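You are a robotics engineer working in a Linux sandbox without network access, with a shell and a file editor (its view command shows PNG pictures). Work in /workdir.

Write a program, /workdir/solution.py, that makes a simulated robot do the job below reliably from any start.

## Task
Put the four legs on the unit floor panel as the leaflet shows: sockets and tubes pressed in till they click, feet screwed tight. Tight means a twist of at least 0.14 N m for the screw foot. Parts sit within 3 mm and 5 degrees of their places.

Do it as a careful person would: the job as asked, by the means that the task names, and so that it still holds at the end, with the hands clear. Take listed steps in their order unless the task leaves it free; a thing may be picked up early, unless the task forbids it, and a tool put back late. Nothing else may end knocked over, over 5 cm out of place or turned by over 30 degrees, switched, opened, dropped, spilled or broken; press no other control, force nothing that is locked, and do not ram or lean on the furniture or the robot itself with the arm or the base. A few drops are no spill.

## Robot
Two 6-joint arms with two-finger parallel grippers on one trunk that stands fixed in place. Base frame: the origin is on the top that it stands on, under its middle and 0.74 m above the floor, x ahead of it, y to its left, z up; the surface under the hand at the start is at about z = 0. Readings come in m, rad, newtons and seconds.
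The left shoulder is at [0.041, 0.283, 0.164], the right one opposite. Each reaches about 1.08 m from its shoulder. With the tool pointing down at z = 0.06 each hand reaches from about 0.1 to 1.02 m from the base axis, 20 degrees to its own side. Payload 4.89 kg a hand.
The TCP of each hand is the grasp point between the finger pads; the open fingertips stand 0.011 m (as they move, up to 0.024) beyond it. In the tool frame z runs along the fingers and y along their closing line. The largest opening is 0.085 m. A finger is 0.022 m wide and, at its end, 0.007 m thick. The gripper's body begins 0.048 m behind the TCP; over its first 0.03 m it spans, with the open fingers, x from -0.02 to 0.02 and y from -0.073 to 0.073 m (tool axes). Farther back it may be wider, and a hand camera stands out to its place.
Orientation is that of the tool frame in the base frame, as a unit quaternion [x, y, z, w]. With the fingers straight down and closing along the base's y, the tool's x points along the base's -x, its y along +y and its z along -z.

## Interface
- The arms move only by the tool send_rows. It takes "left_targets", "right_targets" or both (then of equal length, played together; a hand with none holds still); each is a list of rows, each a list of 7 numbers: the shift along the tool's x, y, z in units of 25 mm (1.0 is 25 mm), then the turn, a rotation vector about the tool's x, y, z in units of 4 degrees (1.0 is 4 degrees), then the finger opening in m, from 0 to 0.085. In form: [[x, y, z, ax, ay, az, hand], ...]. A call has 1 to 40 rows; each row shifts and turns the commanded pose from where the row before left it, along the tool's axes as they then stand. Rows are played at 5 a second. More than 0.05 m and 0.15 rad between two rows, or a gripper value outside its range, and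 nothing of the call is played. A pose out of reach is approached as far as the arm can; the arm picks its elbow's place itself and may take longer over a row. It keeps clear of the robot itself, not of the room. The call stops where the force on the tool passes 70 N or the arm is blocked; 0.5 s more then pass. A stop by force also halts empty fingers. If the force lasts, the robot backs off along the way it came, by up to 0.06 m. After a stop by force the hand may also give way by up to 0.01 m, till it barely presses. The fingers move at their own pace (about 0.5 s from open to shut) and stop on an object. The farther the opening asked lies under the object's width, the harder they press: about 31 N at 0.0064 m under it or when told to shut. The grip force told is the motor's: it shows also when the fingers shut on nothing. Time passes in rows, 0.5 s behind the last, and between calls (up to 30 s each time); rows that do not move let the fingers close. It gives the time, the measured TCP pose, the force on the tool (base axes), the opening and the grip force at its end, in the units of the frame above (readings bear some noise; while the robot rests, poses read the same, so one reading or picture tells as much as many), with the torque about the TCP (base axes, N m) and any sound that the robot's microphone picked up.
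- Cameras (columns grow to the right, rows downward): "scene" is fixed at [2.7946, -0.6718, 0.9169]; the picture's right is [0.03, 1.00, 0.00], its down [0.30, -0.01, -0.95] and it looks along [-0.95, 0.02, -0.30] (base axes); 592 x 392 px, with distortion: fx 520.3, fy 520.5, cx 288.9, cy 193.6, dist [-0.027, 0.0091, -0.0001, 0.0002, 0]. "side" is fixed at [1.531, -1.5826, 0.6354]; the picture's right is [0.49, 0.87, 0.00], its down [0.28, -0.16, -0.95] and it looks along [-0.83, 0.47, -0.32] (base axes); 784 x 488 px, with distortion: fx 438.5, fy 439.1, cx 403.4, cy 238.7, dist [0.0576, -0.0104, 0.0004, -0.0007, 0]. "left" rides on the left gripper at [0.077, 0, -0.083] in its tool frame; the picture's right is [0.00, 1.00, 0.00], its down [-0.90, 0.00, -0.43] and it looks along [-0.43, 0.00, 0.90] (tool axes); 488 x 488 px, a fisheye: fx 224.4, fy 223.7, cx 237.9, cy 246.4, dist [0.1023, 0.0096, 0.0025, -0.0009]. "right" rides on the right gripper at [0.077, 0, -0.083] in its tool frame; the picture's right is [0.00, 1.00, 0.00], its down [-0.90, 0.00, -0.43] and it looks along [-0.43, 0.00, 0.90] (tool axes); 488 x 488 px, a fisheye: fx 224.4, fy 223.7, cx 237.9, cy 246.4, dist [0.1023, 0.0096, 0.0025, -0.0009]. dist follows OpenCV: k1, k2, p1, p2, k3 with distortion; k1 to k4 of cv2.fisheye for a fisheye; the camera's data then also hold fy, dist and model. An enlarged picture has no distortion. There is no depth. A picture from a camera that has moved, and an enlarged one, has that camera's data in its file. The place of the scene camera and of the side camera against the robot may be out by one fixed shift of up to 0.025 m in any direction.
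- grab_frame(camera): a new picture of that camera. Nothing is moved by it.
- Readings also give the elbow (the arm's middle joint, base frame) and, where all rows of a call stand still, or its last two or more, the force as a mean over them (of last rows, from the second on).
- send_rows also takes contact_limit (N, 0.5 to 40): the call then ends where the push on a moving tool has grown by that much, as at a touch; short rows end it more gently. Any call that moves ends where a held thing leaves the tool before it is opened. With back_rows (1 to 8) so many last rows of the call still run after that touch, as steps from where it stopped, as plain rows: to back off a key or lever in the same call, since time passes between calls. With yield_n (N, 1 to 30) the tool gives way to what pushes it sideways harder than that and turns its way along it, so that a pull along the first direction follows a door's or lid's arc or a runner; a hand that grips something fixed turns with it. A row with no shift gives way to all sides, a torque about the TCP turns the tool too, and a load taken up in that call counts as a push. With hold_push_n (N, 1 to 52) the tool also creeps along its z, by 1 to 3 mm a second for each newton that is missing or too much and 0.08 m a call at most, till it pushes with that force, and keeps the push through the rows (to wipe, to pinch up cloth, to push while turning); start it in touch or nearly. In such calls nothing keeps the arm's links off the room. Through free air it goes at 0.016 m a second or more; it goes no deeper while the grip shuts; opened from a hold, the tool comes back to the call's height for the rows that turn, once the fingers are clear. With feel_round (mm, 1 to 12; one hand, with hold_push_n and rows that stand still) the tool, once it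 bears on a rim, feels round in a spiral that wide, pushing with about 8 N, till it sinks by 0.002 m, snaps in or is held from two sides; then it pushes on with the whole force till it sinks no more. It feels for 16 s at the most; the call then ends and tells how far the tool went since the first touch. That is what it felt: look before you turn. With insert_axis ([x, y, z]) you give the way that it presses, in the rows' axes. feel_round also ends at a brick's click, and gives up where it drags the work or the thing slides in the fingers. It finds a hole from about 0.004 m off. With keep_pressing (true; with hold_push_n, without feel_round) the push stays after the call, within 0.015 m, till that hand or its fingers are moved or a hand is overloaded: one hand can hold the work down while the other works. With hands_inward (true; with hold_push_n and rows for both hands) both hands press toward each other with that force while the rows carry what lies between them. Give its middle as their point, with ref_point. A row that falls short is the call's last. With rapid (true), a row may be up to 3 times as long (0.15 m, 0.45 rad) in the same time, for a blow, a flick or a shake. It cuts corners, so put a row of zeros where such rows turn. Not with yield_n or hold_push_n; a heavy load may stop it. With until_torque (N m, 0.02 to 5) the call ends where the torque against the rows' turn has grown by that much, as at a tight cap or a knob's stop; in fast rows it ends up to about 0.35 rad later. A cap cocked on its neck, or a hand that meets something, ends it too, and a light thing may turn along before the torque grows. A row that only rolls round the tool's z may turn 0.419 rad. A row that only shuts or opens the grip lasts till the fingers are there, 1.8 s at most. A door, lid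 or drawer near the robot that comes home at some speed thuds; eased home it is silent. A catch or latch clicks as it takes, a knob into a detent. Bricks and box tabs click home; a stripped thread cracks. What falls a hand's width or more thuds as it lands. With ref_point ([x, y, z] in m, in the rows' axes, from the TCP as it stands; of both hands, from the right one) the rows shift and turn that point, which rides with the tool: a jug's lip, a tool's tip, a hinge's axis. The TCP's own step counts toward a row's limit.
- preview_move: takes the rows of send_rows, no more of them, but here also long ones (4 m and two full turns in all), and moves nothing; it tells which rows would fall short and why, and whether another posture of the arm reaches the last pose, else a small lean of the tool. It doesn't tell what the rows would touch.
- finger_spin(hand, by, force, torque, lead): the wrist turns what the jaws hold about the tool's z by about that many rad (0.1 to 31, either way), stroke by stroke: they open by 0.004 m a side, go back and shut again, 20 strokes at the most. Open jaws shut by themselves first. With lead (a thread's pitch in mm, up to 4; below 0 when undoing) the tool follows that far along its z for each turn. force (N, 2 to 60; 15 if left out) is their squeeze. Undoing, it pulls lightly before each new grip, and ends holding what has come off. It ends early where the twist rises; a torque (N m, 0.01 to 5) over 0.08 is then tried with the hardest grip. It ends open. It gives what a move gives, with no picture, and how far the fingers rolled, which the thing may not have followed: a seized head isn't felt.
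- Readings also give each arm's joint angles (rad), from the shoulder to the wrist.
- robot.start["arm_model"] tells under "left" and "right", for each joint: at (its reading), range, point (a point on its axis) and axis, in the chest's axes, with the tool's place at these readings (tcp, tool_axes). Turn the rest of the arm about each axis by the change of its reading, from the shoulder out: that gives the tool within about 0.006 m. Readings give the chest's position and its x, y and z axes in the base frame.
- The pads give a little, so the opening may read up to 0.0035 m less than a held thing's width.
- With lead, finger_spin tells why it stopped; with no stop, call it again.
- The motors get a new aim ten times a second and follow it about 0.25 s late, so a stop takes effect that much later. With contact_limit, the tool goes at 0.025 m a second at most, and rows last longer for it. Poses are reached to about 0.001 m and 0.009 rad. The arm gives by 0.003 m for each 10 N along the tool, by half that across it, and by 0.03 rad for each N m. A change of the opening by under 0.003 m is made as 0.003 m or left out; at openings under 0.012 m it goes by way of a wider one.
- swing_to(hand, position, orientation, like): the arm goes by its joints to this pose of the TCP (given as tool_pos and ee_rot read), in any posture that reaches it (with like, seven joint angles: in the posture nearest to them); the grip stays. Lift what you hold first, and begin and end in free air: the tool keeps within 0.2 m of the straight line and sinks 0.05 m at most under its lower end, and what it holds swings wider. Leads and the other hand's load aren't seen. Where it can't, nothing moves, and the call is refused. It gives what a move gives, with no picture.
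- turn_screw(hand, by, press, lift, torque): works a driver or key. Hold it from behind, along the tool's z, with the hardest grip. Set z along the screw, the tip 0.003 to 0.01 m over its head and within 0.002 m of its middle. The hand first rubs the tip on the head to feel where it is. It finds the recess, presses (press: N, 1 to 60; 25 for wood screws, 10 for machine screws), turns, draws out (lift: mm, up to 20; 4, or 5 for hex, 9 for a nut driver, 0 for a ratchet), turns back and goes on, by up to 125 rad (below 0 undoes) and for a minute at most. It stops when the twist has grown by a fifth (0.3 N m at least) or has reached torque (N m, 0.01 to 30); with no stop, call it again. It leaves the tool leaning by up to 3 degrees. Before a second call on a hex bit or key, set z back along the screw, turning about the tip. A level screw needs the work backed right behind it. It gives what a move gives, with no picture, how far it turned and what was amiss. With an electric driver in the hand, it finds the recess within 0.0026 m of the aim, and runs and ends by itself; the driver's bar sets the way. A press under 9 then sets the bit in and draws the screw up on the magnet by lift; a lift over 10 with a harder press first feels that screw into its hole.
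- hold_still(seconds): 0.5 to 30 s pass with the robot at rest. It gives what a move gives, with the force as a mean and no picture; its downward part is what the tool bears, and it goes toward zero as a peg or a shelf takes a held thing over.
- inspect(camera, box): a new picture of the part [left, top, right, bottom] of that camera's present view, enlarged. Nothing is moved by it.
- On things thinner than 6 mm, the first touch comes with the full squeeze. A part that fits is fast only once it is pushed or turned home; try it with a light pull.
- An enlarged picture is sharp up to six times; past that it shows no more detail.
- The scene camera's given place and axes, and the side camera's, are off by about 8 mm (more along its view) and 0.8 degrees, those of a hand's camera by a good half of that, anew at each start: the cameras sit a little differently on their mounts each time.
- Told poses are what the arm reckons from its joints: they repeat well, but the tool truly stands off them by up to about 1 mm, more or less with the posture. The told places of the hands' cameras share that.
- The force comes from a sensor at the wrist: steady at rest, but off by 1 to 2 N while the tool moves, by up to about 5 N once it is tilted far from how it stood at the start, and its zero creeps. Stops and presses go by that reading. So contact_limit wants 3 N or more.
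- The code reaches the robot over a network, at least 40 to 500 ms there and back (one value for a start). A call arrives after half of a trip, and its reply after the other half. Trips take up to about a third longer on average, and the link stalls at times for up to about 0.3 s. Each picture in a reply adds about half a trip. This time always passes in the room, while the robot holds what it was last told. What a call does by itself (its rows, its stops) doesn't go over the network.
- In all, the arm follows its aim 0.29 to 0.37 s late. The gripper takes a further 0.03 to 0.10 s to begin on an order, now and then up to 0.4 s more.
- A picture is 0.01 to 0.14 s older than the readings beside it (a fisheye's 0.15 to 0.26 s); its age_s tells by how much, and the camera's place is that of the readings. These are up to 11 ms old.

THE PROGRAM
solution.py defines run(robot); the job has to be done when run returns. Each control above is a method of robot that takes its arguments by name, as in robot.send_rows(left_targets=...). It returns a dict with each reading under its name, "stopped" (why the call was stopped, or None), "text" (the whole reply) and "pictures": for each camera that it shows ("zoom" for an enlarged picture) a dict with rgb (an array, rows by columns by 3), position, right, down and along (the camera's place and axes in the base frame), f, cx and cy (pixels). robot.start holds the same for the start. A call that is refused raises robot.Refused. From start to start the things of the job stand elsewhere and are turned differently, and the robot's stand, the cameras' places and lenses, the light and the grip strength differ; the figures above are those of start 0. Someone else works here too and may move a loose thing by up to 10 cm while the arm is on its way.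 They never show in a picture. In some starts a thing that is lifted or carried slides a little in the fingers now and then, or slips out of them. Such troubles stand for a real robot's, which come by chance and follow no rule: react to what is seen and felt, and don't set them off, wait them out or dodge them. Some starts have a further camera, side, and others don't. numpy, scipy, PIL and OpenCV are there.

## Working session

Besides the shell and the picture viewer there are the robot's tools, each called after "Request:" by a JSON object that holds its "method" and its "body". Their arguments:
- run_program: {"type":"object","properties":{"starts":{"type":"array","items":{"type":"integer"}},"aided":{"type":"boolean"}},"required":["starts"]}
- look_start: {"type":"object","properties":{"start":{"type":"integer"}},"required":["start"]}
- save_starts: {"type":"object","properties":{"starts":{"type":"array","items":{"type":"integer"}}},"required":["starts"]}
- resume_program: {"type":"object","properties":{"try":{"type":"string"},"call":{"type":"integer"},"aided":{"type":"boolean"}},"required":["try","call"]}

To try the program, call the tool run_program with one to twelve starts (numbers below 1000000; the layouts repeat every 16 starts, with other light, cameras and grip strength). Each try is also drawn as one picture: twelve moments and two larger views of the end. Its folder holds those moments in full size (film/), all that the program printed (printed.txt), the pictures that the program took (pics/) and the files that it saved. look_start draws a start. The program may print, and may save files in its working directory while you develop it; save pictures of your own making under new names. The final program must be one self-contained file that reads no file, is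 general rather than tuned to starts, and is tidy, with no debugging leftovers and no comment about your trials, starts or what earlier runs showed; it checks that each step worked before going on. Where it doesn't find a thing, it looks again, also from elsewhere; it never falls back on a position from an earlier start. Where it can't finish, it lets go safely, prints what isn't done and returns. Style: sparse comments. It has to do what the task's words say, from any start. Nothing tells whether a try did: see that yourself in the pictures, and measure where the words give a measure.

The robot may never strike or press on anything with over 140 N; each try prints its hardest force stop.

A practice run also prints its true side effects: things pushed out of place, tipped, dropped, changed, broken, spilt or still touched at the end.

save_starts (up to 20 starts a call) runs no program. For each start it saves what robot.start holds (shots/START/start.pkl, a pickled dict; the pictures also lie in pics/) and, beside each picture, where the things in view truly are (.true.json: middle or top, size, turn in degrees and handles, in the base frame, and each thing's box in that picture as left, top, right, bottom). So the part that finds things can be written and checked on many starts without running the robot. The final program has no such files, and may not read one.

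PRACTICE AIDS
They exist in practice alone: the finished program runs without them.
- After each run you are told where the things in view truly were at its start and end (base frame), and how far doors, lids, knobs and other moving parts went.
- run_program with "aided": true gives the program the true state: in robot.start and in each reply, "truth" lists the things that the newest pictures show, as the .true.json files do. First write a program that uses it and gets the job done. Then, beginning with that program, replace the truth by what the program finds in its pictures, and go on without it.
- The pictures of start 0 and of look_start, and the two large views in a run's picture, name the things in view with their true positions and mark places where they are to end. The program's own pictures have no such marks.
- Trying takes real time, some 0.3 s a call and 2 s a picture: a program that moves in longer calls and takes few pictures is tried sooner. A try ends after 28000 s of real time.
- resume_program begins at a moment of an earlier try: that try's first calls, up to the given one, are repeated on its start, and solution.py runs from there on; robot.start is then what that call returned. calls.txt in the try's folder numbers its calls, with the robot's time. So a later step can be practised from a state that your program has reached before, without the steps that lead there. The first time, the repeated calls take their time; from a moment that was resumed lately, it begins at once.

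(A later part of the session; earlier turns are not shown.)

```bash
cd /workdir && cat src/c_vision.py src/d_arm.py src/e_route.py
```

```text
# ---------------------------------------------------------------- seeing

class View:
    """A picture of a hand's camera; mount is how far that camera sits off its told place, in tool axes."""

    def __init__(self, picture, tool, mount, blockers):
        self.rgb = picture["rgb"].astype(np.float32)
        self.focal = np.array([picture["f"], picture.get("fy", picture["f"])])
        self.centre = np.array([picture["cx"], picture["cy"]])
        self.lens = picture["dist"] if picture.get("model") == "fisheye" else None
        self.told = Frame(np.array(picture["position"]), np.array([picture[k] for k in ("right", "down", "along")]).T)
        self.tool, self.mount = tool, mount
        self.depth = np.full(self.rgb.shape[:2], 9, np.float32)
        if self.lens is not None:
            rows, columns = np.indices(self.depth.shape)
            self.depth[np.hypot(columns - self.centre[0], rows - self.centre[1]) > 1.2 * self.focal[0]] = 0
            self.depth[rows > self.centre[1] + 0.53 * self.focal[1]] = 0
        self.block(blockers)
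        self.light = np.median(self.rgb[self.depth > 1], 0) + 1

    @property
    def camera(self):
        return self.told.nudged(self.tool @ self.mount[:3], self.tool @ self.mount[3:])

    def pixels(self, points):
        x, y, z = np.moveaxis(self.camera.local(points), -1, 0)
        off = np.hypot(x, y) + 1e-9
        angle = np.arctan2(off, z)
        if self.lens is None:
            out = np.tan(np.minimum(angle, 1.5))
        else:
            out = angle * np.polyval([*self.lens[::-1], 1], np.minimum(angle, 1.5) ** 2)
        return np.stack([x, y], -1) * (out / off)[..., None] * self.focal + self.centre

    def block(self, blockers):
        """Notes what the given balls hide; the gripper's hide what is before them, too."""
        eye = self.camera.origin
        away = np.linalg.norm(blockers[:, :3] - eye, axis=1)
        ahead = (away > 1.2 * blockers[:, 3]) & (self.camera.local(blockers[:, :3])[:, 2] > 0)
        for ball, distance in zip(blockers[ahead], away[ahead]):
            rim = ball[:3] + ball[3] * ring(12)[:, :2] @ np.linalg.svd([ball[:3] - eye])[2][1:] / np.sqrt(1 - (ball[3] / distance) ** 2)
            shape = cv2.fillConvexPoly(np.zeros(self.depth.shape, np.uint8), self.pixels(rim).round().astype(np.int32), 1)
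            np.minimum(self.depth, distance * (distance > 0.14), out=self.depth, where=shape > 0)

    def sample(self, image, points):
        """The image's values at rows of points, and which of those are in sight."""
        where = self.pixels(points).astype(np.float32)
        seen = cv2.remap(self.depth, where, None, cv2.INTER_NEAREST) > np.linalg.norm(points - self.camera.origin, axis=-1)
        return cv2.remap(image, where, None, cv2.INTER_LINEAR), seen

    def whiteness(self):
        smooth = cv2.GaussianBlur(self.rgb, (0, 0), 1) + 5
        tint = np.log(smooth[..., BLUE] / smooth[..., RED])
        wood = np.percentile(tint[self.depth > 1], 30)
        return np.clip((tint - wood) / 0.12 - 1, 0, 1) * np.clip(smooth[..., BLUE] / min(self.light[BLUE], 110) / 0.3 - 3, 0, 1)

    def darkness(self):
        return np.clip((0.85 - self.rgb @ (GREY_ON_WOOD / self.light)) / 0.35, 0, 1)

    def edges(self, thing, reach, others=()):
        """Seeks the thing's outline within reach (pixels) of where it should be.

        Gives the outline's points, the pixels that a metre's shift moves them by, and how far off the
        picture's edge lies there (NaN where there is none).
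        """
        eye = self.camera.origin
        points, tangents, brighter = thing.outline(thing.local(eye))
        points, tangents, brighter = thing.placed(points), tangents @ thing.axes.T, brighter @ thing.axes.T
        across = unit(np.cross(points - eye, tangents))
        across *= np.sign(dot(across, brighter))[:, None]
        pixel = np.linalg.norm(points - eye, axis=1, keepdims=True) / self.focal[0]
        offsets = np.arange(-reach - 2, reach + 2.1, 0.5)
        values, seen = self.sample(self.rgb @ (thing.tone / self.light), points[:, None] + offsets[:, None] * (pixel * across)[:, None])
        free = seen[:, np.abs(offsets) < 3].all(1)
        for other in others:
            for side in -3, 3:
                free &= ~other.covers(other.local(eye), other.local(points + side * pixel * across))
        slope = ndimage.gaussian_filter1d(values, 1.2, axis=1, order=1)
        lit = np.maximum(values, 0.38)
        contrast = (lit[:, 8:] - lit[:, :-8]) / (lit[:, 8:] + lit[:, :-8])
        before, at, after = slope[:, 3:-5], slope[:, 4:-4], slope[:, 5:-3]
        peak = (at > before) & (at >= after) & (contrast > 0.09) & seen[:, 8:] & seen[:, :-8]
        best = np.arange(len(points)), np.argmax(peak * contrast * (1 - 0.5 * np.abs(offsets[4:-4]) / reach), 1)
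        misses = offsets[4:-4] + 0.25 * (before - after) / np.minimum(before - 2 * at + after, -1e-6)
        return points[free], (across / pixel)[free], np.where(peak, misses, np.nan)[best][free]


def solved(slopes, misses, amounts, scale):
    """A robust least-squares step for amounts that are expected to be about 1 at most."""
    found = ~np.isnan(misses)
    slopes, misses, step = slopes[found], misses[found], np.zeros(len(amounts))
    for _ in range(6):
        weighted = slopes.T / (1 + ((misses - slopes @ step) / scale) ** 2) ** 2
        step = np.linalg.solve(weighted @ slopes + np.eye(len(step)), weighted @ misses - amounts)
    return step


def twists(points, normals, centre):
    return np.c_[normals, np.cross(points - centre, normals)]


def fitted(thing, views, freedom, reaches, others=(), slack=1.0):
    """Moves the thing onto its outline in the views, by the twists that are freedom's columns.

    Gives the thing and the share of its outline that shows within slack pixels (NaN if out of sight).
    """
    amounts = np.zeros(freedom.shape[1])
    for reach in reaches:
        now = thing.nudged(*np.split(freedom @ amounts, 2))
        points, normals, misses = map(np.concatenate, zip(*(view.edges(now, reach, others) for view in views)))
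        slopes = twists(points, normals, now.origin) @ freedom
        step = solved(slopes, misses, amounts, max(slack, reach / 2))
        amounts += step
    share = np.mean(np.abs(misses - slopes @ step) < slack) if len(misses) > 15 else np.nan
    return thing.nudged(*np.split(freedom @ amounts, 2)), share


def support(thing, views, others):
    """How many points of the thing's outline show, less twice those that don't."""
    misses = np.concatenate([view.edges(thing, 2, others)[2] for view in views])
    return 3 * np.sum(np.abs(misses) < 1) - 2 * len(misses)


ON_THE_LEVEL = np.diag([0.02, 0.02, 0, 0, 0, 0.1])[:, [0, 1, 5]]
SIDEWAYS = np.diag([0.01, 0.01, 0, 0, 0, 0])[:, :2]
ANY_WAY = np.diag([0.01, 0.01, 0.01, 0.3, 0.3, 0.3])
UNTURNED = ANY_WAY[:, :3]


def calibrate(views, panel, others):
    """Corrects the mount that the views share, from the panel's outline in them; gives the panel."""
    spread, amounts = np.repeat([0.005, 0.008], 3), np.zeros(9)
    for reach in 14, 10, 6, 4, 3, 2, 2:
        slopes, misses = [], []
        for view in views:
            points, normals, off = view.edges(panel.nudged(*np.split(ON_THE_LEVEL @ amounts[6:], 2)), reach, others)
            by_mount = twists(points, normals, view.camera.origin) @ np.kron(np.eye(2), view.tool) * -spread
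            slopes.append(np.c_[by_mount, twists(points, normals, panel.origin) @ ON_THE_LEVEL])
            misses.append(off)
        amounts += solved(np.vstack(slopes), np.concatenate(misses), amounts, reach / 2)
        views[0].mount[:] = spread * amounts[:6]
    return panel.nudged(*np.split(ON_THE_LEVEL @ amounts[6:], 2))


CELL = np.array([0.005, 0.005, 0.01])
BENCH = np.array([0.375, 0, 0])   # the middle of all that the arms reach


class Hull:
    """How far the views agree that the room over a square of the bench is white, or dark."""

    def __init__(self, views, look, screens=(), middle=BENCH, half=0.85):
        self.images, self.screens, self.layers = [(view, look(view)) for view in views], screens, {}
        span = CELL[0] * np.arange(-round(half / CELL[0]), round(half / CELL[0]) + 1)
        self.ground = middle * FLAT + np.stack(np.meshgrid(span, span, 0, indexing="ij"), -1)[:, :, 0]

    def sample(self, view, image, points):
        values, seen = view.sample(image, points)
        for screen in self.screens:
            seen &= ~screen.covers(screen.local(view.camera.origin), screen.local(points))
        return values, seen

    def shifted(self, i, j, k):
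        if k not in self.layers:
            values, seen = map(np.array, zip(*(self.sample(*pair, self.ground + k * CELL[2] * UP) for pair in self.images)))
            agreed = ((values * seen).sum(0) + 0.25) / (seen.sum(0) + 0.5)
            self.layers[k] = np.pad(agreed.astype(np.float32) ** 2, 60, constant_values=0.25)
        return self.layers[k][60 + i:i - 60, 60 + j:j - 60]

    def match(self, shape):
        """How well a shape that stands at the origin would fit at each point of the ground."""
        inside, outside = ((shape.placed(points) / CELL).round().astype(int) for points in shape.samples())
        inside, outside = (sum(self.shifted(*cell) for cell in cells) / len(cells) for cells in (inside, outside))
        return inside - outside

    def search(self, shapes, apart, count):
        """Moves the shape that fits best to each of the likeliest places."""
        matches, ground = np.array([self.match(shape).ravel() for shape in shapes]), self.ground.reshape(-1, 3)
        best = matches.max(0)
        for _ in range(count):
            at = best.argmax()
            yield shapes[matches[:, at].argmax()].nudged(ground[at])
            best[np.linalg.norm(ground - ground[at], axis=1) < apart] = -1

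    def overlaid(self, parts, place, reach):
        """Moves each part from the origin to where near the place its silhouette stands out best; gives it with that contrast."""
        step, span = 0.004, np.arange(-28, 29)
        shifts = grid(*3 * [np.arange(-reach, reach + 0.001, 0.005)])
        contrasts = np.zeros((len(parts), len(shifts)))
        for view, image in self.images:
            eye = view.camera.origin - place
            across = np.linalg.svd([eye])[2][1:]
            canvas = step * grid(span, span).reshape(len(span), -1, 2) @ across
            values, seen = self.sample(view, image, place + canvas)
            cells = (shifts @ across.T / (1 - shifts @ eye / (eye @ eye))[:, None] / step - span[0]).T
            for contrast, part in zip(contrasts, parts):
                inside = part.covers(part.local(eye), part.local(canvas[11:-11, 11:-11]))
                around = ndimage.binary_dilation(inside, iterations=3) & ~inside
                template = (inside / inside.sum() - around / around.sum()) / len(self.images)
                contrast += ndimage.map_coordinates(cv2.filter2D((values - 0.5) * seen, -1, template), cells, order=1)
        return [(part.nudged(place + shifts[contrast.argmax()]), contrast.max()) for part, contrast in zip(parts, contrasts)]


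# ---------------------------------------------------------------- moving an arm

class Trouble(Exception):
    """A step didn't go as planned."""


def steps(tcp, axes):
    """Shifts and turns from each pose to the next, in the tool's axes."""
    shift = np.einsum("nji,nj->ni", axes[:-1], np.diff(tcp, axis=0))
    return shift, Rotation.from_matrix(axes[:-1].transpose(0, 2, 1) @ axes[1:]).as_rotvec()


def sampled(hand, curve, stride):
    """Joint angles along curve(t), t from 0 to 1, one for each row of a call."""
    rough = curve(np.linspace(0, 1, 13)[:, None])
    if np.isnan(rough).any():
        return rough
    shift, turn = steps(*skeleton(hand, rough)[1:])
    rows = 12 * max(np.linalg.norm(shift, axis=1).max() / stride, np.linalg.norm(turn, axis=1).max() / 0.12)
    return curve(np.linspace(0, 1, int(rows) + 2)[:, None])


def arc(hand, start, goal, stride=0.035):
    return sampled(hand, lambda t: start + t * (goal - start), stride)


def line(hand, start, goal, stride=0.025):
    change = goal - start
    pan, *_, spin = np.nan_to_num(np.diff(joint_angles(hand, [start, goal]), axis=0)[0])
    yaw = (pan - spin) * MIRROR[hand][1]
    change[3] = yaw + wrapped(change[3] - yaw)
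    return sampled(hand, lambda t: joint_angles(hand, start + t * change), stride)


class Arm:
    def __init__(self, robot, hand):
        self.robot, self.hand = robot, hand
        self.opening = WIDE_OPEN
        self.held = None
        self.mount = np.zeros(6)
        self.clicks = 0
        self.read(robot.start)
        self.parked = self.balls()

    def read(self, reply):
        hand = self.hand
        self.tool = Frame(np.array(reply[hand + "_tool_pos"]), Rotation.from_quat(reply[hand + "_ee_rot"]).as_matrix())
        self.joints = np.delete(reply[hand + "_joint angles"], 2)
        self.width = reply[hand + "_gripper_width"]
        self.pull = -reply[hand + "_force"][2]
        self.twist = reply[hand + "_ft_torque"][2]
        self.stopped = reply["stopped"]
        self.leaning, self.short = "leant on" in reply["text"], "out of reach" in reply["text"]
        self.clicks += "snap" in reply["text"]

    def carried(self):
        if self.held is None:
            return gripper_balls(self.opening)
        return np.vstack([gripper_balls(self.width), self.held.balls()])

    def balls(self):
        return arm_balls(self.hand, self.joints, gripper_balls(self.width))[0]

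    def call(self, control, **arguments):
        try:
            self.read(control(**arguments))
        except self.robot.Refused as reason:
            raise Trouble(f"the {self.hand} arm refuses: {reason}") from None

    def send(self, rows, **options):
        rows = [[*map(float, row), self.opening] for row in rows]
        leant = self.leaning
        self.call(self.robot.send_rows, **{self.hand + "_targets": rows}, **options)
        if self.held and self.width < self.held.kind.width - 0.008:
            name, self.held = self.held.kind.name, None
            raise Trouble(f"the {name} has left the {self.hand} hand")
        if self.leaning and not leant:
            raise Trouble(f"the {self.hand} arm has met something")
        if self.short or (self.stopped and not options):
            raise Trouble(f"the {self.hand} arm didn't get there: {self.stopped or 'out of reach'}")

    def follow(self, path, **options):
        if np.isnan(path).any():
            raise Trouble(f"out of the {self.hand} arm's reach")
        for first in range(1, len(path), 40):
            _, tcp, axes = skeleton(self.hand, path[first:first + 40])
            shift, turn = steps(np.vstack([self.tool.origin, tcp]), np.concatenate([[self.tool.axes], axes]))
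            self.send(np.c_[shift / 0.025, np.degrees(turn) / 4], **options)
            if self.stopped:
                break

    def move(self, goal, stride=0.025, **options):
        self.follow(line(self.hand, self.tool.pose, goal.pose, stride), **options)

    def wait(self, rows=1, **options):
        self.send(np.zeros((rows, 6)), **options)

    def fingers(self, opening):
        self.opening = opening
        self.wait(2)

    def steady_twist(self):
        readings = []
        for _ in range(2):
            self.wait()
            readings.append(self.twist)
        return np.mean(readings)

    def roll(self, angle, step, **options):
        rows = int(np.ceil(abs(angle) / step))
        self.send([[0, 0, 0, 0, 0, np.degrees(angle / rows) / 4]] * rows, **options)

    def stand_up(self):
        """Lifts the hand and draws the upper arm back, elbow up, without turning the shoulder."""
        pan, lift, *_, spin = self.joints
        if np.abs(joint_angles(self.hand, self.tool.pose) - self.joints).max() < 0.1:
            self.move(self.tool.nudged(max(0.4 - self.tool.origin[2], 0) * UP))
            self.follow(arc(self.hand, self.joints, folded(pan, np.clip(lift - 0.2, -0.8, -0.2), spin)))
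            return
        for lift, elbow in (-0.7, 0.9), (-0.7, 1.6):
            goal = np.array([pan, lift, elbow, lift + elbow, np.pi / 2, spin])
            for q in np.linspace(self.joints, goal, 4)[1:]:
                tool = tool_at(self.hand, q)
                self.call(self.robot.swing_to, hand=self.hand, like=np.insert(q, 2, 0).tolist(),
                          position=tool.origin.tolist(), orientation=Rotation.from_matrix(tool.axes).as_quat().tolist())


def aimed(hand, wrist, target):
    """Joint angles that keep the wrist where it is and point the fingers at the target."""
    way = unit(target - wrist)
    yaw, pitch = np.arctan2(way[1], way[0]), np.arccos(-way[2])
    tcp = wrist + HAND * way
    q = joint_angles(hand, [[*tcp, yaw, pitch, 0], [*tcp, yaw + np.pi, -pitch, 0]], spare=True)
    return q[np.argmin(np.nan_to_num(np.abs(q[:, 5]), nan=9))]


# ---------------------------------------------------------------- finding a free way

DICE = np.random.default_rng(0)
DRAWN_IN = (-0.6, -0.3, -0.9)   # angles of the upper arm at which it may swing past a stand


def clearance(hand, q, carried, obstacles):
    """The narrowest gap to the obstacles, the bench and the arm itself at each q; -1 where out of reach."""
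    q = np.atleast_2d(q)
    out = np.full(len(q), -1.0)
    reached = ~np.isnan(q[:, 0])
    if reached.any():
        bodies = arm_balls(hand, q[reached], carried)
        floor = np.where(bodies[..., 3] > 0.015, 0.02, -0.01)   # only fingers and parts go down among the boards
        itself = [gaps([body[-len(carried):]], np.vstack([body[:ROOT_BALLS], PEDESTAL[hand]]))[0] - 0.017 for body in bodies]
        out[reached] = np.min([gaps(bodies, obstacles), (bodies[..., 2] - bodies[..., 3] - floor).min(1), itself], 0)
    return out


def swing(hand, pan, obstacles):
    """From where to where the drawn-in arm can swing, starting at this angle of its shoulder."""
    pans = np.arange(-3, 3.01, 0.1)
    rooms = [clearance(hand, [folded(angle, lift) for angle in pans], gripper_balls(0), obstacles) for lift in DRAWN_IN]
    shut = pans[np.max(rooms, 0) < 0.006]
    return np.max(shut[shut < pan], initial=-np.pi), np.min(shut[shut > pan], initial=np.pi)


def raised(hand, pose, height):
    """The pose lifted to a height, and drawn in as far as the reach asks."""
    inward = unit((SHOULDER * MIRROR[hand] - pose[:3]) * FLAT)
    poses = np.array([shifted(pose, max(height - pose[2], 0) * UP + by * inward) for by in np.arange(0, 0.3, 0.02)])
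    return poses[np.argmax(~np.isnan(joint_angles(hand, poses, spare=True)[:, 0]))]


def route(hand, start, goal, carried, obstacles, loaded=False):
    """The lowest roomy way between two poses, else the least narrow one, as a list of joint paths; or None."""
    stride = 0.02 if loaded else 0.035
    ends = clearance(hand, joint_angles(hand, [start, goal]), carried, obstacles)
    roomy, narrowest = np.minimum([0.02, 0.005], ends.min() - 0.003)

    def ways():
        yield [line(hand, start, goal, stride)]
        for height in max(start[2], goal[2]) + np.array([0, 0.02, 0.04, 0.07, 0.11, 0.16, 0.22, 0.3]):
            a, b = raised(hand, start, height), raised(hand, goal, height)
            qa, qb = joint_angles(hand, [a, b])
            up, down = line(hand, start, a, stride), line(hand, b, goal, stride)
            yield [up, line(hand, a, b, stride), down]
            yield [up, arc(hand, qa, qb, stride), down]
        for lift in DRAWN_IN:
            stops = [qa, folded(qa[0], lift, qa[5]), folded(qb[0], lift, qb[5]), qb]
            yield [up] + [arc(hand, p, q, stride) for p, q in itertools.pairwise(stops)] + [down]
        for n in range(300):
            a, b = (raised(hand, pose, pose[2] + by) for pose, by in zip((start, goal), DICE.choice([0, 0.05, 0.12], 2)))
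            qa, qb = joint_angles(hand, [a, b])
            via = qa + DICE.random() * (qb - qa) + DICE.normal(size=6) * (0.15 + n / 800)
            if np.isfinite(via).all() and np.abs(joint_angles(hand, tool_at(hand, via).pose, spare=True) - via).max() < 0.01:
                yield [line(hand, start, a, stride), arc(hand, qa, via, stride), arc(hand, via, qb, stride), line(hand, b, goal, stride)]

    if ends.min() < -0.5:
        return None
    best = None
    for legs in ways():
        path = np.vstack(legs)
        smooth = np.abs(np.diff(path, axis=0)).max() < 0.6
        if smooth and skeleton(hand, path)[1][:, 2].min() > min(start[2], goal[2], 0.2) - 0.01:
            room = clearance(hand, path, carried, obstacles).min()
            if room > narrowest:
                best, narrowest = [leg for leg in legs if np.ptp(leg, axis=0).max() > 1e-4], room
            if room > roomy:
                break
    return best
```

```bash
cd /workdir && cat src/f_bench.py src/g_plan.py
```

```text
# ---------------------------------------------------------------- knowing where things are

PARKS = np.array([[0.33, -0.68, 0.45], [0.04, -0.23, 0.63]])
FIRST_SIGHTS = np.array([[0.15, -0.3, 0], [0.15, 0.15, 0], [0.6, 0.15, 0], [0.65, -0.35, 0]])
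ALL_ROUND = (-2.4, -0.8, 0.8, 2.4)
SWEEP = grid([0.25, 0.55, 0.85], [-0.6, -0.3, 0, 0.3, 0.6], [0])
TILTS = (0, 28, 48, 68, 90, 110, 135, 180)
SEEN = 0.62   # so much of a thing's outline has to show


def best_first(finds, least):
    return [thing for thing, _ in sorted((find for find in finds if find[1] > least), key=lambda find: -find[1])]


class Lost(Exception):
    """Something can't be found, however long it is looked for."""


class Bench:
    """The arms, and what their cameras have shown."""

    def __init__(self, robot):
        self.robot = robot
        self.arms = [Arm(robot, hand) for hand in ("left", "right")]
        self.panel, self.stands, self.loose = None, [], []
        self.legs = [[], [], [], []]

    def other(self, arm):
        return self.arms[arm is self.arms[0]]

    def hole(self, index):
        return self.panel.placed(Panel.holes[index])

    def open_holes(self, kind):
        return [n for n, leg in enumerate(self.legs) if kind not in leg]

    def fitted_parts(self, panel):
        return [upright(kind, panel.placed(hole), kind.home) for hole, leg in zip(Panel.holes, self.legs) for kind in leg]

    def parts(self):
        return self.loose + (self.fitted_parts(self.panel) if self.panel else [])

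    def in_hand(self):
        return [arm.tool.carrying(arm.held) for arm in self.arms if arm.held]

    def missing(self, kind):
        return 4 - sum(part.kind is kind for part in self.parts() + self.in_hand())

    def obstacles(self, arm, but=()):
        things = [thing.balls() for thing in self.stands + self.parts() if thing not in but]
        return np.vstack([MAST, PEDESTAL[self.other(arm).hand], *things])

    def travel(self, arm, goal):
        """Takes a free way to the goal; tells whether there is one."""
        obstacles = np.vstack([self.obstacles(arm), self.other(arm).balls()])
        if clearance(arm.hand, joint_angles(arm.hand, goal.pose), arm.carried(), obstacles)[0] < 0.004:
            return False
        legs = route(arm.hand, arm.tool.pose, goal.pose, arm.carried(), obstacles, loaded=bool(arm.held))
        for leg in legs or []:
            arm.follow(leg)
        return legs is not None

    def park(self, arm, clear_of=MAST):
        parks = [Frame(place, tool_axes(np.zeros(6))) for place in PARKS * MIRROR[arm.hand]]
        parks = [park for park in parks if clearance(arm.hand, joint_angles(arm.hand, park.pose), arm.carried(), clear_of)[0] > 0.005]
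        there = any(np.linalg.norm(park.origin - arm.tool.origin) < 0.01 for park in parks)
        if there or any(self.travel(arm, park) for park in parks):
            arm.parked = arm.balls()

    def look(self, arm):
        arm.wait()
        picture = self.robot.grab_frame(camera=arm.hand)["pictures"][arm.hand]
        blockers = [MAST, *PEDESTAL.values(), swollen(arm.balls(), 0.002), self.other(arm).balls()]
        return View(picture, arm.tool.axes, arm.mount, np.vstack(blockers))

    def look_round(self, arm, point, height, spins=ALL_ROUND):
        """Views from above the point, or as near as the arm gets, with the wrist at each of the spins."""
        self.park(self.other(arm))
        inward = unit((SHOULDER * MIRROR[arm.hand] - point) * FLAT)
        obstacles = np.vstack([self.obstacles(arm), self.other(arm).balls()])
        carried = arm.carried() if arm.held else gripper_balls(WIDE_OPEN)
        for back, up in sorted(grid([0, 0.05, 0.1, 0.2], [0, 0.05, 0.11, 0.17, 0.23]), key=sum):
            q = joint_angles(arm.hand, np.r_[point * FLAT + back * inward + (height + up) * UP, 0, 0, 0], spare=True)
            stops = [np.r_[q[0, :5], spin] for spin in spins]
            if clearance(arm.hand, np.linspace(stops[0], stops[-1], 12), carried, obstacles).min() < 0.012:
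                continue
            if self.travel(arm, tool_at(arm.hand, stops[0])):
                arm.opening = 0 if arm.held else WIDE_OPEN
                views = [self.look(arm)]
                for stop in stops[1:]:
                    arm.follow(arc(arm.hand, arm.joints, stop))
                    views.append(self.look(arm))
                return views
        return []

    def first_look(self, arm):
        """Views all over the bench, by the wrist alone, since nothing is known yet to steer round."""
        home, wrist, views = arm.joints, arm.tool.placed(-HAND * UP), []
        for target in FIRST_SIGHTS * MIRROR[arm.hand]:
            q = aimed(arm.hand, wrist, target)
            if not np.isnan(q).any():
                arm.follow(arc(arm.hand, arm.joints, q))
                views.append(self.look(arm))
        arm.follow(arc(arm.hand, arm.joints, home))
        return views

    def find_stands(self, views, slack):
        shapes = [level(Stand, yaw) for yaw in np.radians(np.arange(0, 360, 3))]
        finds = [fitted(guess.nudged(0, turn * UP), views, ON_THE_LEVEL, (10, 6, 4), slack=slack)
                 for guess in Hull(views, View.whiteness).search(shapes, 0.1, 14) for turn in (0, np.pi)]
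        self.stands = []
        for stand in best_first(finds, SEEN):
            if all(np.linalg.norm(stand.origin - known.origin) > 0.15 for known in self.stands):
                self.stands.append(stand)
        if not any(stand.origin[0] > 0 for stand in self.stands):
            raise Trouble("the leaflet is nowhere to be seen")

    def follow_stands(self, views):
        """Corrects the places of the stands that show, and looks near by for one that has been moved."""
        for n, stand in enumerate(self.stands):
            seen, share = fitted(stand, views, ON_THE_LEVEL / 3, (6, 4, 3), slack=2)
            if share < 0.45:
                shapes = [level(Stand, stand.yaw + turn) for turn in np.radians(np.arange(-30, 31, 3))]
                for guess in Hull(views, View.whiteness).search(shapes, 0.05, 14):
                    if np.linalg.norm(guess.origin - stand.origin) < 0.25 and not share > SEEN:
                        seen, share = fitted(guess, views, ON_THE_LEVEL, (10, 6, 4, 3), slack=2)
            if share > SEEN:
                self.stands[n] = seen

    def find_panel(self, views, slack=1.5):
        """Looks for the panel where it was, then everywhere; tells whether it has been seen."""
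        def guesses():
            if self.panel:
                yield self.panel
            yaw = self.panel.yaw if self.panel else 0
            shapes = [level(Panel, yaw + turn) for turn in np.radians(np.arange(-90, 90, 3))]
            yield from Hull(views, View.whiteness, self.stands).search(shapes, 0.03, 3)

        for guess in guesses():
            others = self.fitted_parts(guess) + self.loose + self.in_hand() + self.stands
            panel, share = fitted(guess, views, ON_THE_LEVEL, np.maximum((10, 6, 4, 3, 2), round(slack)), others, slack)
            if share > SEEN:
                self.panel = panel
                return True
        return False

    def neighbours(self, part):
        return self.stands + [other for other in self.parts() if other is not part and np.linalg.norm(other.middle - part.middle) < 0.2]

    def refit(self, part, views, reaches=(6, 4, 3, 2), freedom=SIDEWAYS):
        return fitted(part, views, freedom, reaches, self.neighbours(part))

    def is_free(self, part):
        """Whether a part could be there: on the bench before the robot, and not inside something else."""
        bulk = np.vstack([MAST, *PEDESTAL.values(), *(stand.balls() for stand in self.stands)])
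        apart = all(np.linalg.norm(part.middle - other.middle) > 0.026 for other in self.parts())
        above = replace(part, sunk=0).bottom > -0.007
        return part.middle[0] > 0 and above and apart and gaps([balls(part.middle, 0.01)], bulk)[0] > 0

    def find_stored(self, views):
        hull = Hull(views, View.darkness, self.stands)
        guesses = [guess for kind in KINDS for guess in hull.search([upright(kind, np.zeros(3), kind.stored)], 0.025, 24)]
        parts = [self.refit(guess, views)[0] for guess in guesses if self.is_free(guess)]
        for part in best_first([(part, support(part, views, self.stands)) for part in parts], 80):
            if self.missing(part.kind) and self.is_free(part):
                self.loose.append(part)

    def follow_parts(self, views):
        """Corrects the places of the loose parts that show, and forgets those that are gone."""
        for part in self.loose[:]:
            seen, share = self.refit(part, views)
            if share > SEEN:
                part.origin = seen.origin
            elif share < 0.5:
                self.loose.remove(part)

    def find_astray(self, views, place, half):
        """The missing part that shows best round a place, however it lies; or None."""
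        near = [part for part in self.parts() if np.linalg.norm(part.middle - place) < half + 0.2]
        hull = Hull(views, View.darkness, self.stands + near, place, half)
        shapes = [part for kind in filter(self.missing, KINDS) for part in tumbled(kind, TILTS)]
        shapes += [replace(part, sunk=part.kind.sunk) for part in shapes if part.kind.sunk and part.axes[2, 2] > 0.99]
        blobs = hull.search([Blob(height * UP, np.eye(3)) for height in (0.02, 0.04, 0.06, 0.09, 0.13)], 0.04, 10)
        roughly = best_first([max(hull.overlaid(shapes, blob.origin, 0.04), key=lambda find: find[1]) for blob in blobs], 0.2)
        guesses = [guess for rough in roughly[:3] for guess in best_first(hull.overlaid(shapes, rough.middle, 0.035), 0.2)[:6]]
        finds = []
        for guess in guesses:
            part, share = self.refit(guess, views, (8, 6, 4, 3, 2), ANY_WAY)
            ways = [(part, share, 1)]
            if abs(part.axes[2, 2]) > 0.94:
                plumb = replace(part, axes=np.diag([1, *2 * [np.sign(part.axes[2, 2])]]))
                ways.append((*self.refit(plumb.nudged(part.middle - plumb.middle), views, (6, 4, 3, 2), UNTURNED), 1.15))
            for part, share, odds in ways:
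                if share > 0.7 and self.is_free(part):
                    finds.append((part, odds * support(part, views, self.neighbours(part))))
        return next(iter(best_first(finds, 20)), None)

    def look_at(self, place, height):
        arms = sorted(self.arms, key=lambda arm: np.linalg.norm(arm.tool.origin - place) - bool(arm.held))
        return next(filter(None, (self.look_round(arm, place, height) for arm in arms)), [])

    def survey(self, focus):
        """Looks round the focus, then farther and farther from it, till the panel and every part are accounted for."""
        seen = False
        places = [focus, *sorted(SWEEP, key=lambda place: np.linalg.norm(place - focus))]
        for height, place in itertools.product((0.24, 0.35), places):
            views = self.look_at(place, height)
            if not views:
                continue
            self.follow_stands(views)
            seen = self.find_panel(views) or seen
            self.follow_parts(views)
            while part := self.find_astray(views, place, 0.27):
                closer = self.look_at(part.middle + 0.13 * unit((self.panel.origin - part.middle) * FLAT + 1e-3), 0.19)
                part = self.find_astray(views + closer, part.middle, 0.08)
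                if not part:
                    break
                self.loose.append(part)
            if seen and not any(map(self.missing, KINDS)):
                return
        raise Lost("nowhere to be seen: " + (", ".join(kind.name for kind in KINDS if self.missing(kind)) or "panel"))

    def calibrate(self, arm, far_views):
        """Learns how the arm's camera sits, from views round the panel, and gives those."""
        views = self.look_round(arm, self.panel.origin, 0.19)
        views += self.look_round(arm, self.panel.origin, 0.32, (1.6, 0, -1.6))
        arm.mount[:] = 0
        if views:
            self.find_panel(views[-3:], slack=6)
            self.panel = calibrate(views + far_views, self.panel, self.stands)
            if min(fitted(self.panel, [view], ON_THE_LEVEL / 50, [3], self.stands, slack=2)[1] for view in views) > 0.75:
                return views
        raise Trouble(f"the {arm.hand} camera gets no good view of the panel")

    def explore(self):
        for arm in self.arms:
            arm.stand_up()
        left, right = map(self.first_look, self.arms)
        self.find_stands(left + right, slack=4)
        if not self.find_panel(left + right, slack=4):
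            raise Trouble("the panel is nowhere to be seen")
        views = left + right + self.calibrate(self.arms[1], right) + self.calibrate(self.arms[0], left)
        self.find_stands(views, slack=2)
        self.find_stored(views)
        for arm in self.arms:
            self.park(arm)


# ---------------------------------------------------------------- choosing hand and grip

SPINS = np.radians(np.arange(0, 360, 15))
LEANS = np.radians([0, 15, 25, 35, 45, 60])
TURNING_LEANS = np.radians([70, -70, 90, -90, 120, -120, 135, -135])
ROOM = 0.022        # the fingers open so much wider than a part
STAND_OFF = 0.07    # a part is aimed from so far above its hole
LOOK_FROM = 0.1     # and looked at from so far before it is taken
CARRY = 0.07        # the height of its lowest point on the way
TCP = Frame(np.zeros(3), np.eye(3))


def grip(kind, lean):
    """The tool in a part's frame."""
    axes = tool_axes([0, 0, 0, 0, lean, 0])
    corner = 0.008 * abs(np.cos(lean)) + 0.011 * abs(np.sin(lean))
    pad = kind.held_from + corner if abs(lean) < 2 else kind.profile[-1][2] - corner - 0.003
    return Frame(pad * UP - (fingertip(kind.width) - 0.008) * axes[:, 2], axes)


def stand_grips():
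    """The tool in a stand's frame, pinching the sheet at an upper corner."""
    along, up = unit(Stand.sides)
    for corner, slant, flip in itertools.product(Stand.corners[2:], np.radians([20, 30, 40, 50, 65]), (1, -1)):
        outward = np.sign(corner[0]) * along
        y, z = flip * Stand.normal, -np.cos(slant) * up - np.sin(slant) * outward
        yield Frame(corner - 0.02 * (up + outward) - 0.012 * z, np.stack([np.cross(y, z), y, z], 1))


def spun(part, angle):
    return part.nudged(0, angle * part.axes[:, 2])


def backed(tool, by):
    return tool.nudged(-by * tool.axes[:, 2])


def lift(part):
    return max(CARRY - part.bottom, 0.035) * UP


def effort(arm, choices, width, obstacles, pans):
    """For each choice (a list of tool frames) a cost for how tight, far and tilted it is, and the wrist's spin."""
    q = joint_angles(arm.hand, [tool.pose for choice in choices for tool in choice], spare=True)
    tilt = np.arccos(np.clip([-choice[0].axes[2, 2] for choice in choices], -1, 1))
    q[np.repeat(tilt > 1.25, len(choices[0])) | (q[:, 0] < pans[0]) | (q[:, 0] > pans[1])] = np.nan
    room = clearance(arm.hand, q, gripper_balls(width + ROOM), obstacles).reshape(len(choices), -1).min(1)
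    elbow, spin = np.nan_to_num(q[::len(choices[0]), [2, 5]].T)
    costs = 30 * np.maximum(0.025 - room, 0) + np.maximum(0.9 - elbow, 0) + 0.05 * spin**2 + 2 * tilt**2
    return np.where(room > 0.008, costs, np.inf), spin


@dataclass
class Plan:
    part: Part
    cost: float = np.inf
    arm: Arm = None
    spin: float = 0.0
    lean: float = 0.0
    hole: int = 0

    @property
    def tool(self):
        return spun(self.part, self.spin).carrying(grip(self.part.kind, self.lean))


class Planner(Bench):
    def __init__(self, robot):
        super().__init__(robot)
        self.working = self.arms[0]
        self.failed_grips, self.swings = [], {}

    def surroundings(self, arm, but=()):
        return np.vstack([self.obstacles(arm, but), self.other(arm).parked])

    def pans(self, arm):
        """How far the stands let the shoulder turn."""
        key = arm, arm.joints[0], *self.stands
        if key not in self.swings:
            self.swings[key] = swing(arm.hand, arm.joints[0], np.vstack([stand.balls() for stand in self.stands]))
        return self.swings[key]

    def ground(self, part):
        """What a part lies on, set a little low, since the fingertips may come close to it."""
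        span = np.arange(-0.06, 0.061, 0.01)
        points = part.middle * FLAT + grid(span, span, [0])
        on_panel = np.all(np.abs(self.panel.local(points)) <= Panel.half + UP, 1)
        return balls(points + (np.maximum(part.bottom, Panel.top[2] * on_panel)[:, None] - 0.018) * UP, 0.01)

    def taking(self, arm, part, lean, instead_of=None):
        tools = [spun(part, spin).carrying(grip(part.kind, lean)) for spin in SPINS]
        choices = [[tool, backed(tool, 0.04), backed(tool, LOOK_FROM), tool.nudged(lift(part))] for tool in tools]
        obstacles = np.vstack([self.surroundings(arm, but=[part, instead_of])] + [self.ground(part)] * part.fallen)
        costs, spins = effort(arm, choices, part.kind.width, obstacles, self.pans(arm))
        for failed in self.failed_grips:
            if np.linalg.norm(failed.origin - part.middle) < 0.07:
                costs += [np.exp(-10 * (3 - np.abs(np.diag(failed.axes.T @ tool.axes)).sum())) for tool in tools]
        return costs, spins

    def putting(self, arm, kind, hole, held_by, but=()):
        tools = [spun(upright(kind, self.hole(hole), kind.home), spin).carrying(held_by) for spin in SPINS]
        choices = [[tool, backed(tool, STAND_OFF), tool.nudged((kind.mouth - kind.home + STAND_OFF) * UP)] for tool in tools]
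        return effort(arm, choices, kind.width, self.surroundings(arm, but), self.pans(arm))

    def plans(self, kind):
        """One plan for each loose part of a kind, each to a hole of its own, with as little lean as will do."""
        parts, holes = [part for part in self.loose if part.kind is kind], self.open_holes(kind)
        fallen = [part for part in parts if part.fallen]
        best = {(part, hole): Plan(part) for part in parts for hole in holes}
        for size in LEANS:
            for arm, lean in itertools.product(self.arms, {-size, size}):
                puts = {hole: self.putting(arm, kind, hole, grip(kind, lean), but=fallen) for hole in holes}
                extra = 0.3 * (lean > 0) + 0.3 * (arm is not self.working)
                for part in parts:
                    take, take_spin = self.taking(arm, part, lean)
                    for hole, (put, put_spin) in puts.items():
                        costs = take + (put + 0.05 * np.abs(take_spin[:, None] - put_spin)).min(1) + extra
                        costs += 2 * np.sum((part.middle - self.hole(hole))[:2] ** 2)
                        if costs.min() < best[part, hole].cost:
                            best[part, hole] = Plan(part, costs.min(), arm, SPINS[costs.argmin()], lean, hole)
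            matches = ([best[pair] for pair in zip(parts, order)] for order in itertools.permutations(holes, len(parts)))
            plans = min(matches, key=lambda plans: sum(min(plan.cost, 100) for plan in plans))
            if all(plan.arm for plan in plans) and not fallen:
                break
        return plans

    def turning(self, part):
        """How to take a part that lies badly, and how to lay it down so that it can be fitted from there."""
        def cheapest(arm, place, lean):
            costs = self.taking(arm, place, lean, instead_of=part)[0]
            return Plan(place, costs.min(), arm, SPINS[costs.argmin()], lean)

        under = part.middle * FLAT + part.bottom * UP
        spots = [under, self.panel.placed(Panel.top), *(under + 0.05 * ring(4))]
        others = np.vstack([MAST, *(thing.balls() for thing in self.stands + self.parts() if thing is not part)])
        takes = [cheapest(arm, part, lean) for arm in self.arms for lean in TURNING_LEANS]
        for spot in spots:
            options = []
            for laid in (way.nudged(spot - way.bottom * UP) for way in tumbled(part.kind, [90])):
                if gaps([laid.balls()], np.vstack([others, self.ground(laid)]))[0] > 0.005:
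                    later = min(cheapest(arm, laid, lean).cost for arm in self.arms for lean in np.radians([45, -45]))
                    lays = [(take, cheapest(take.arm, laid, take.lean)) for take in takes if take.cost + later < np.inf]
                    options += [(take.cost + lay.cost + later, take, lay) for take, lay in lays if lay.cost < np.inf]
            if options:
                return min(options, key=lambda option: option[0])[1:]
        return None, None

    def sliding(self, stand, goal):
        """The arm and the grip with most room to slide a stand to the goal, or None."""
        def room(arm, held_by):
            rooms = []
            for now in stand.way_to(goal):
                tool, sheet = now.carrying(held_by), now.balls()
                obstacles = [self.surroundings(arm, but=[stand]), sheet[np.linalg.norm(sheet[:, :3] - tool.origin, axis=1) > 0.07]]
                q = joint_angles(arm.hand, [tool.pose, backed(tool, STAND_OFF).pose], spare=True)
                rooms.append(clearance(arm.hand, q, gripper_balls(2 * ROOM), np.vstack(obstacles)).min())
                rooms.append(gaps([sheet], self.other(arm).parked)[0] + 0.003)
            return min(rooms)

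        best = max(itertools.product(self.arms, stand_grips()), key=lambda choice: room(*choice))
        return best if room(*best) > 0.008 else None

    def out_of_reach(self):
        return sum(not plan.arm for kind in KINDS for plan in self.plans(kind))

    def making_room(self):
        """Which stand to slide where, along its sheet, to bring most parts within reach; or None."""
        fewest, best = self.out_of_reach(), None
        footprints = [balls(part.middle * FLAT, 0.06) for part in self.loose] + [balls(self.panel.placed(Panel.edge), 0)]
        for by, (n, stand) in itertools.product([0.09, -0.09, 0.18, -0.18, 0.24, -0.24], enumerate(self.stands[:])):
            goal = stand.nudged(stand.axes @ [by, 0.1 * abs(by), 0])
            fixed = np.vstack([MAST, *PEDESTAL.values(), *footprints, *(other.balls() for other in self.stands if other is not stand)])
            if fewest and gaps([goal.balls()], fixed)[0] > 0.005 and self.sliding(stand, goal):
                self.stands[n] = replace(goal, doubt=0.014)
                count = self.out_of_reach()
                self.stands[n] = stand
                if count < fewest:
                    fewest, best = count, (n, goal)
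        return best
```

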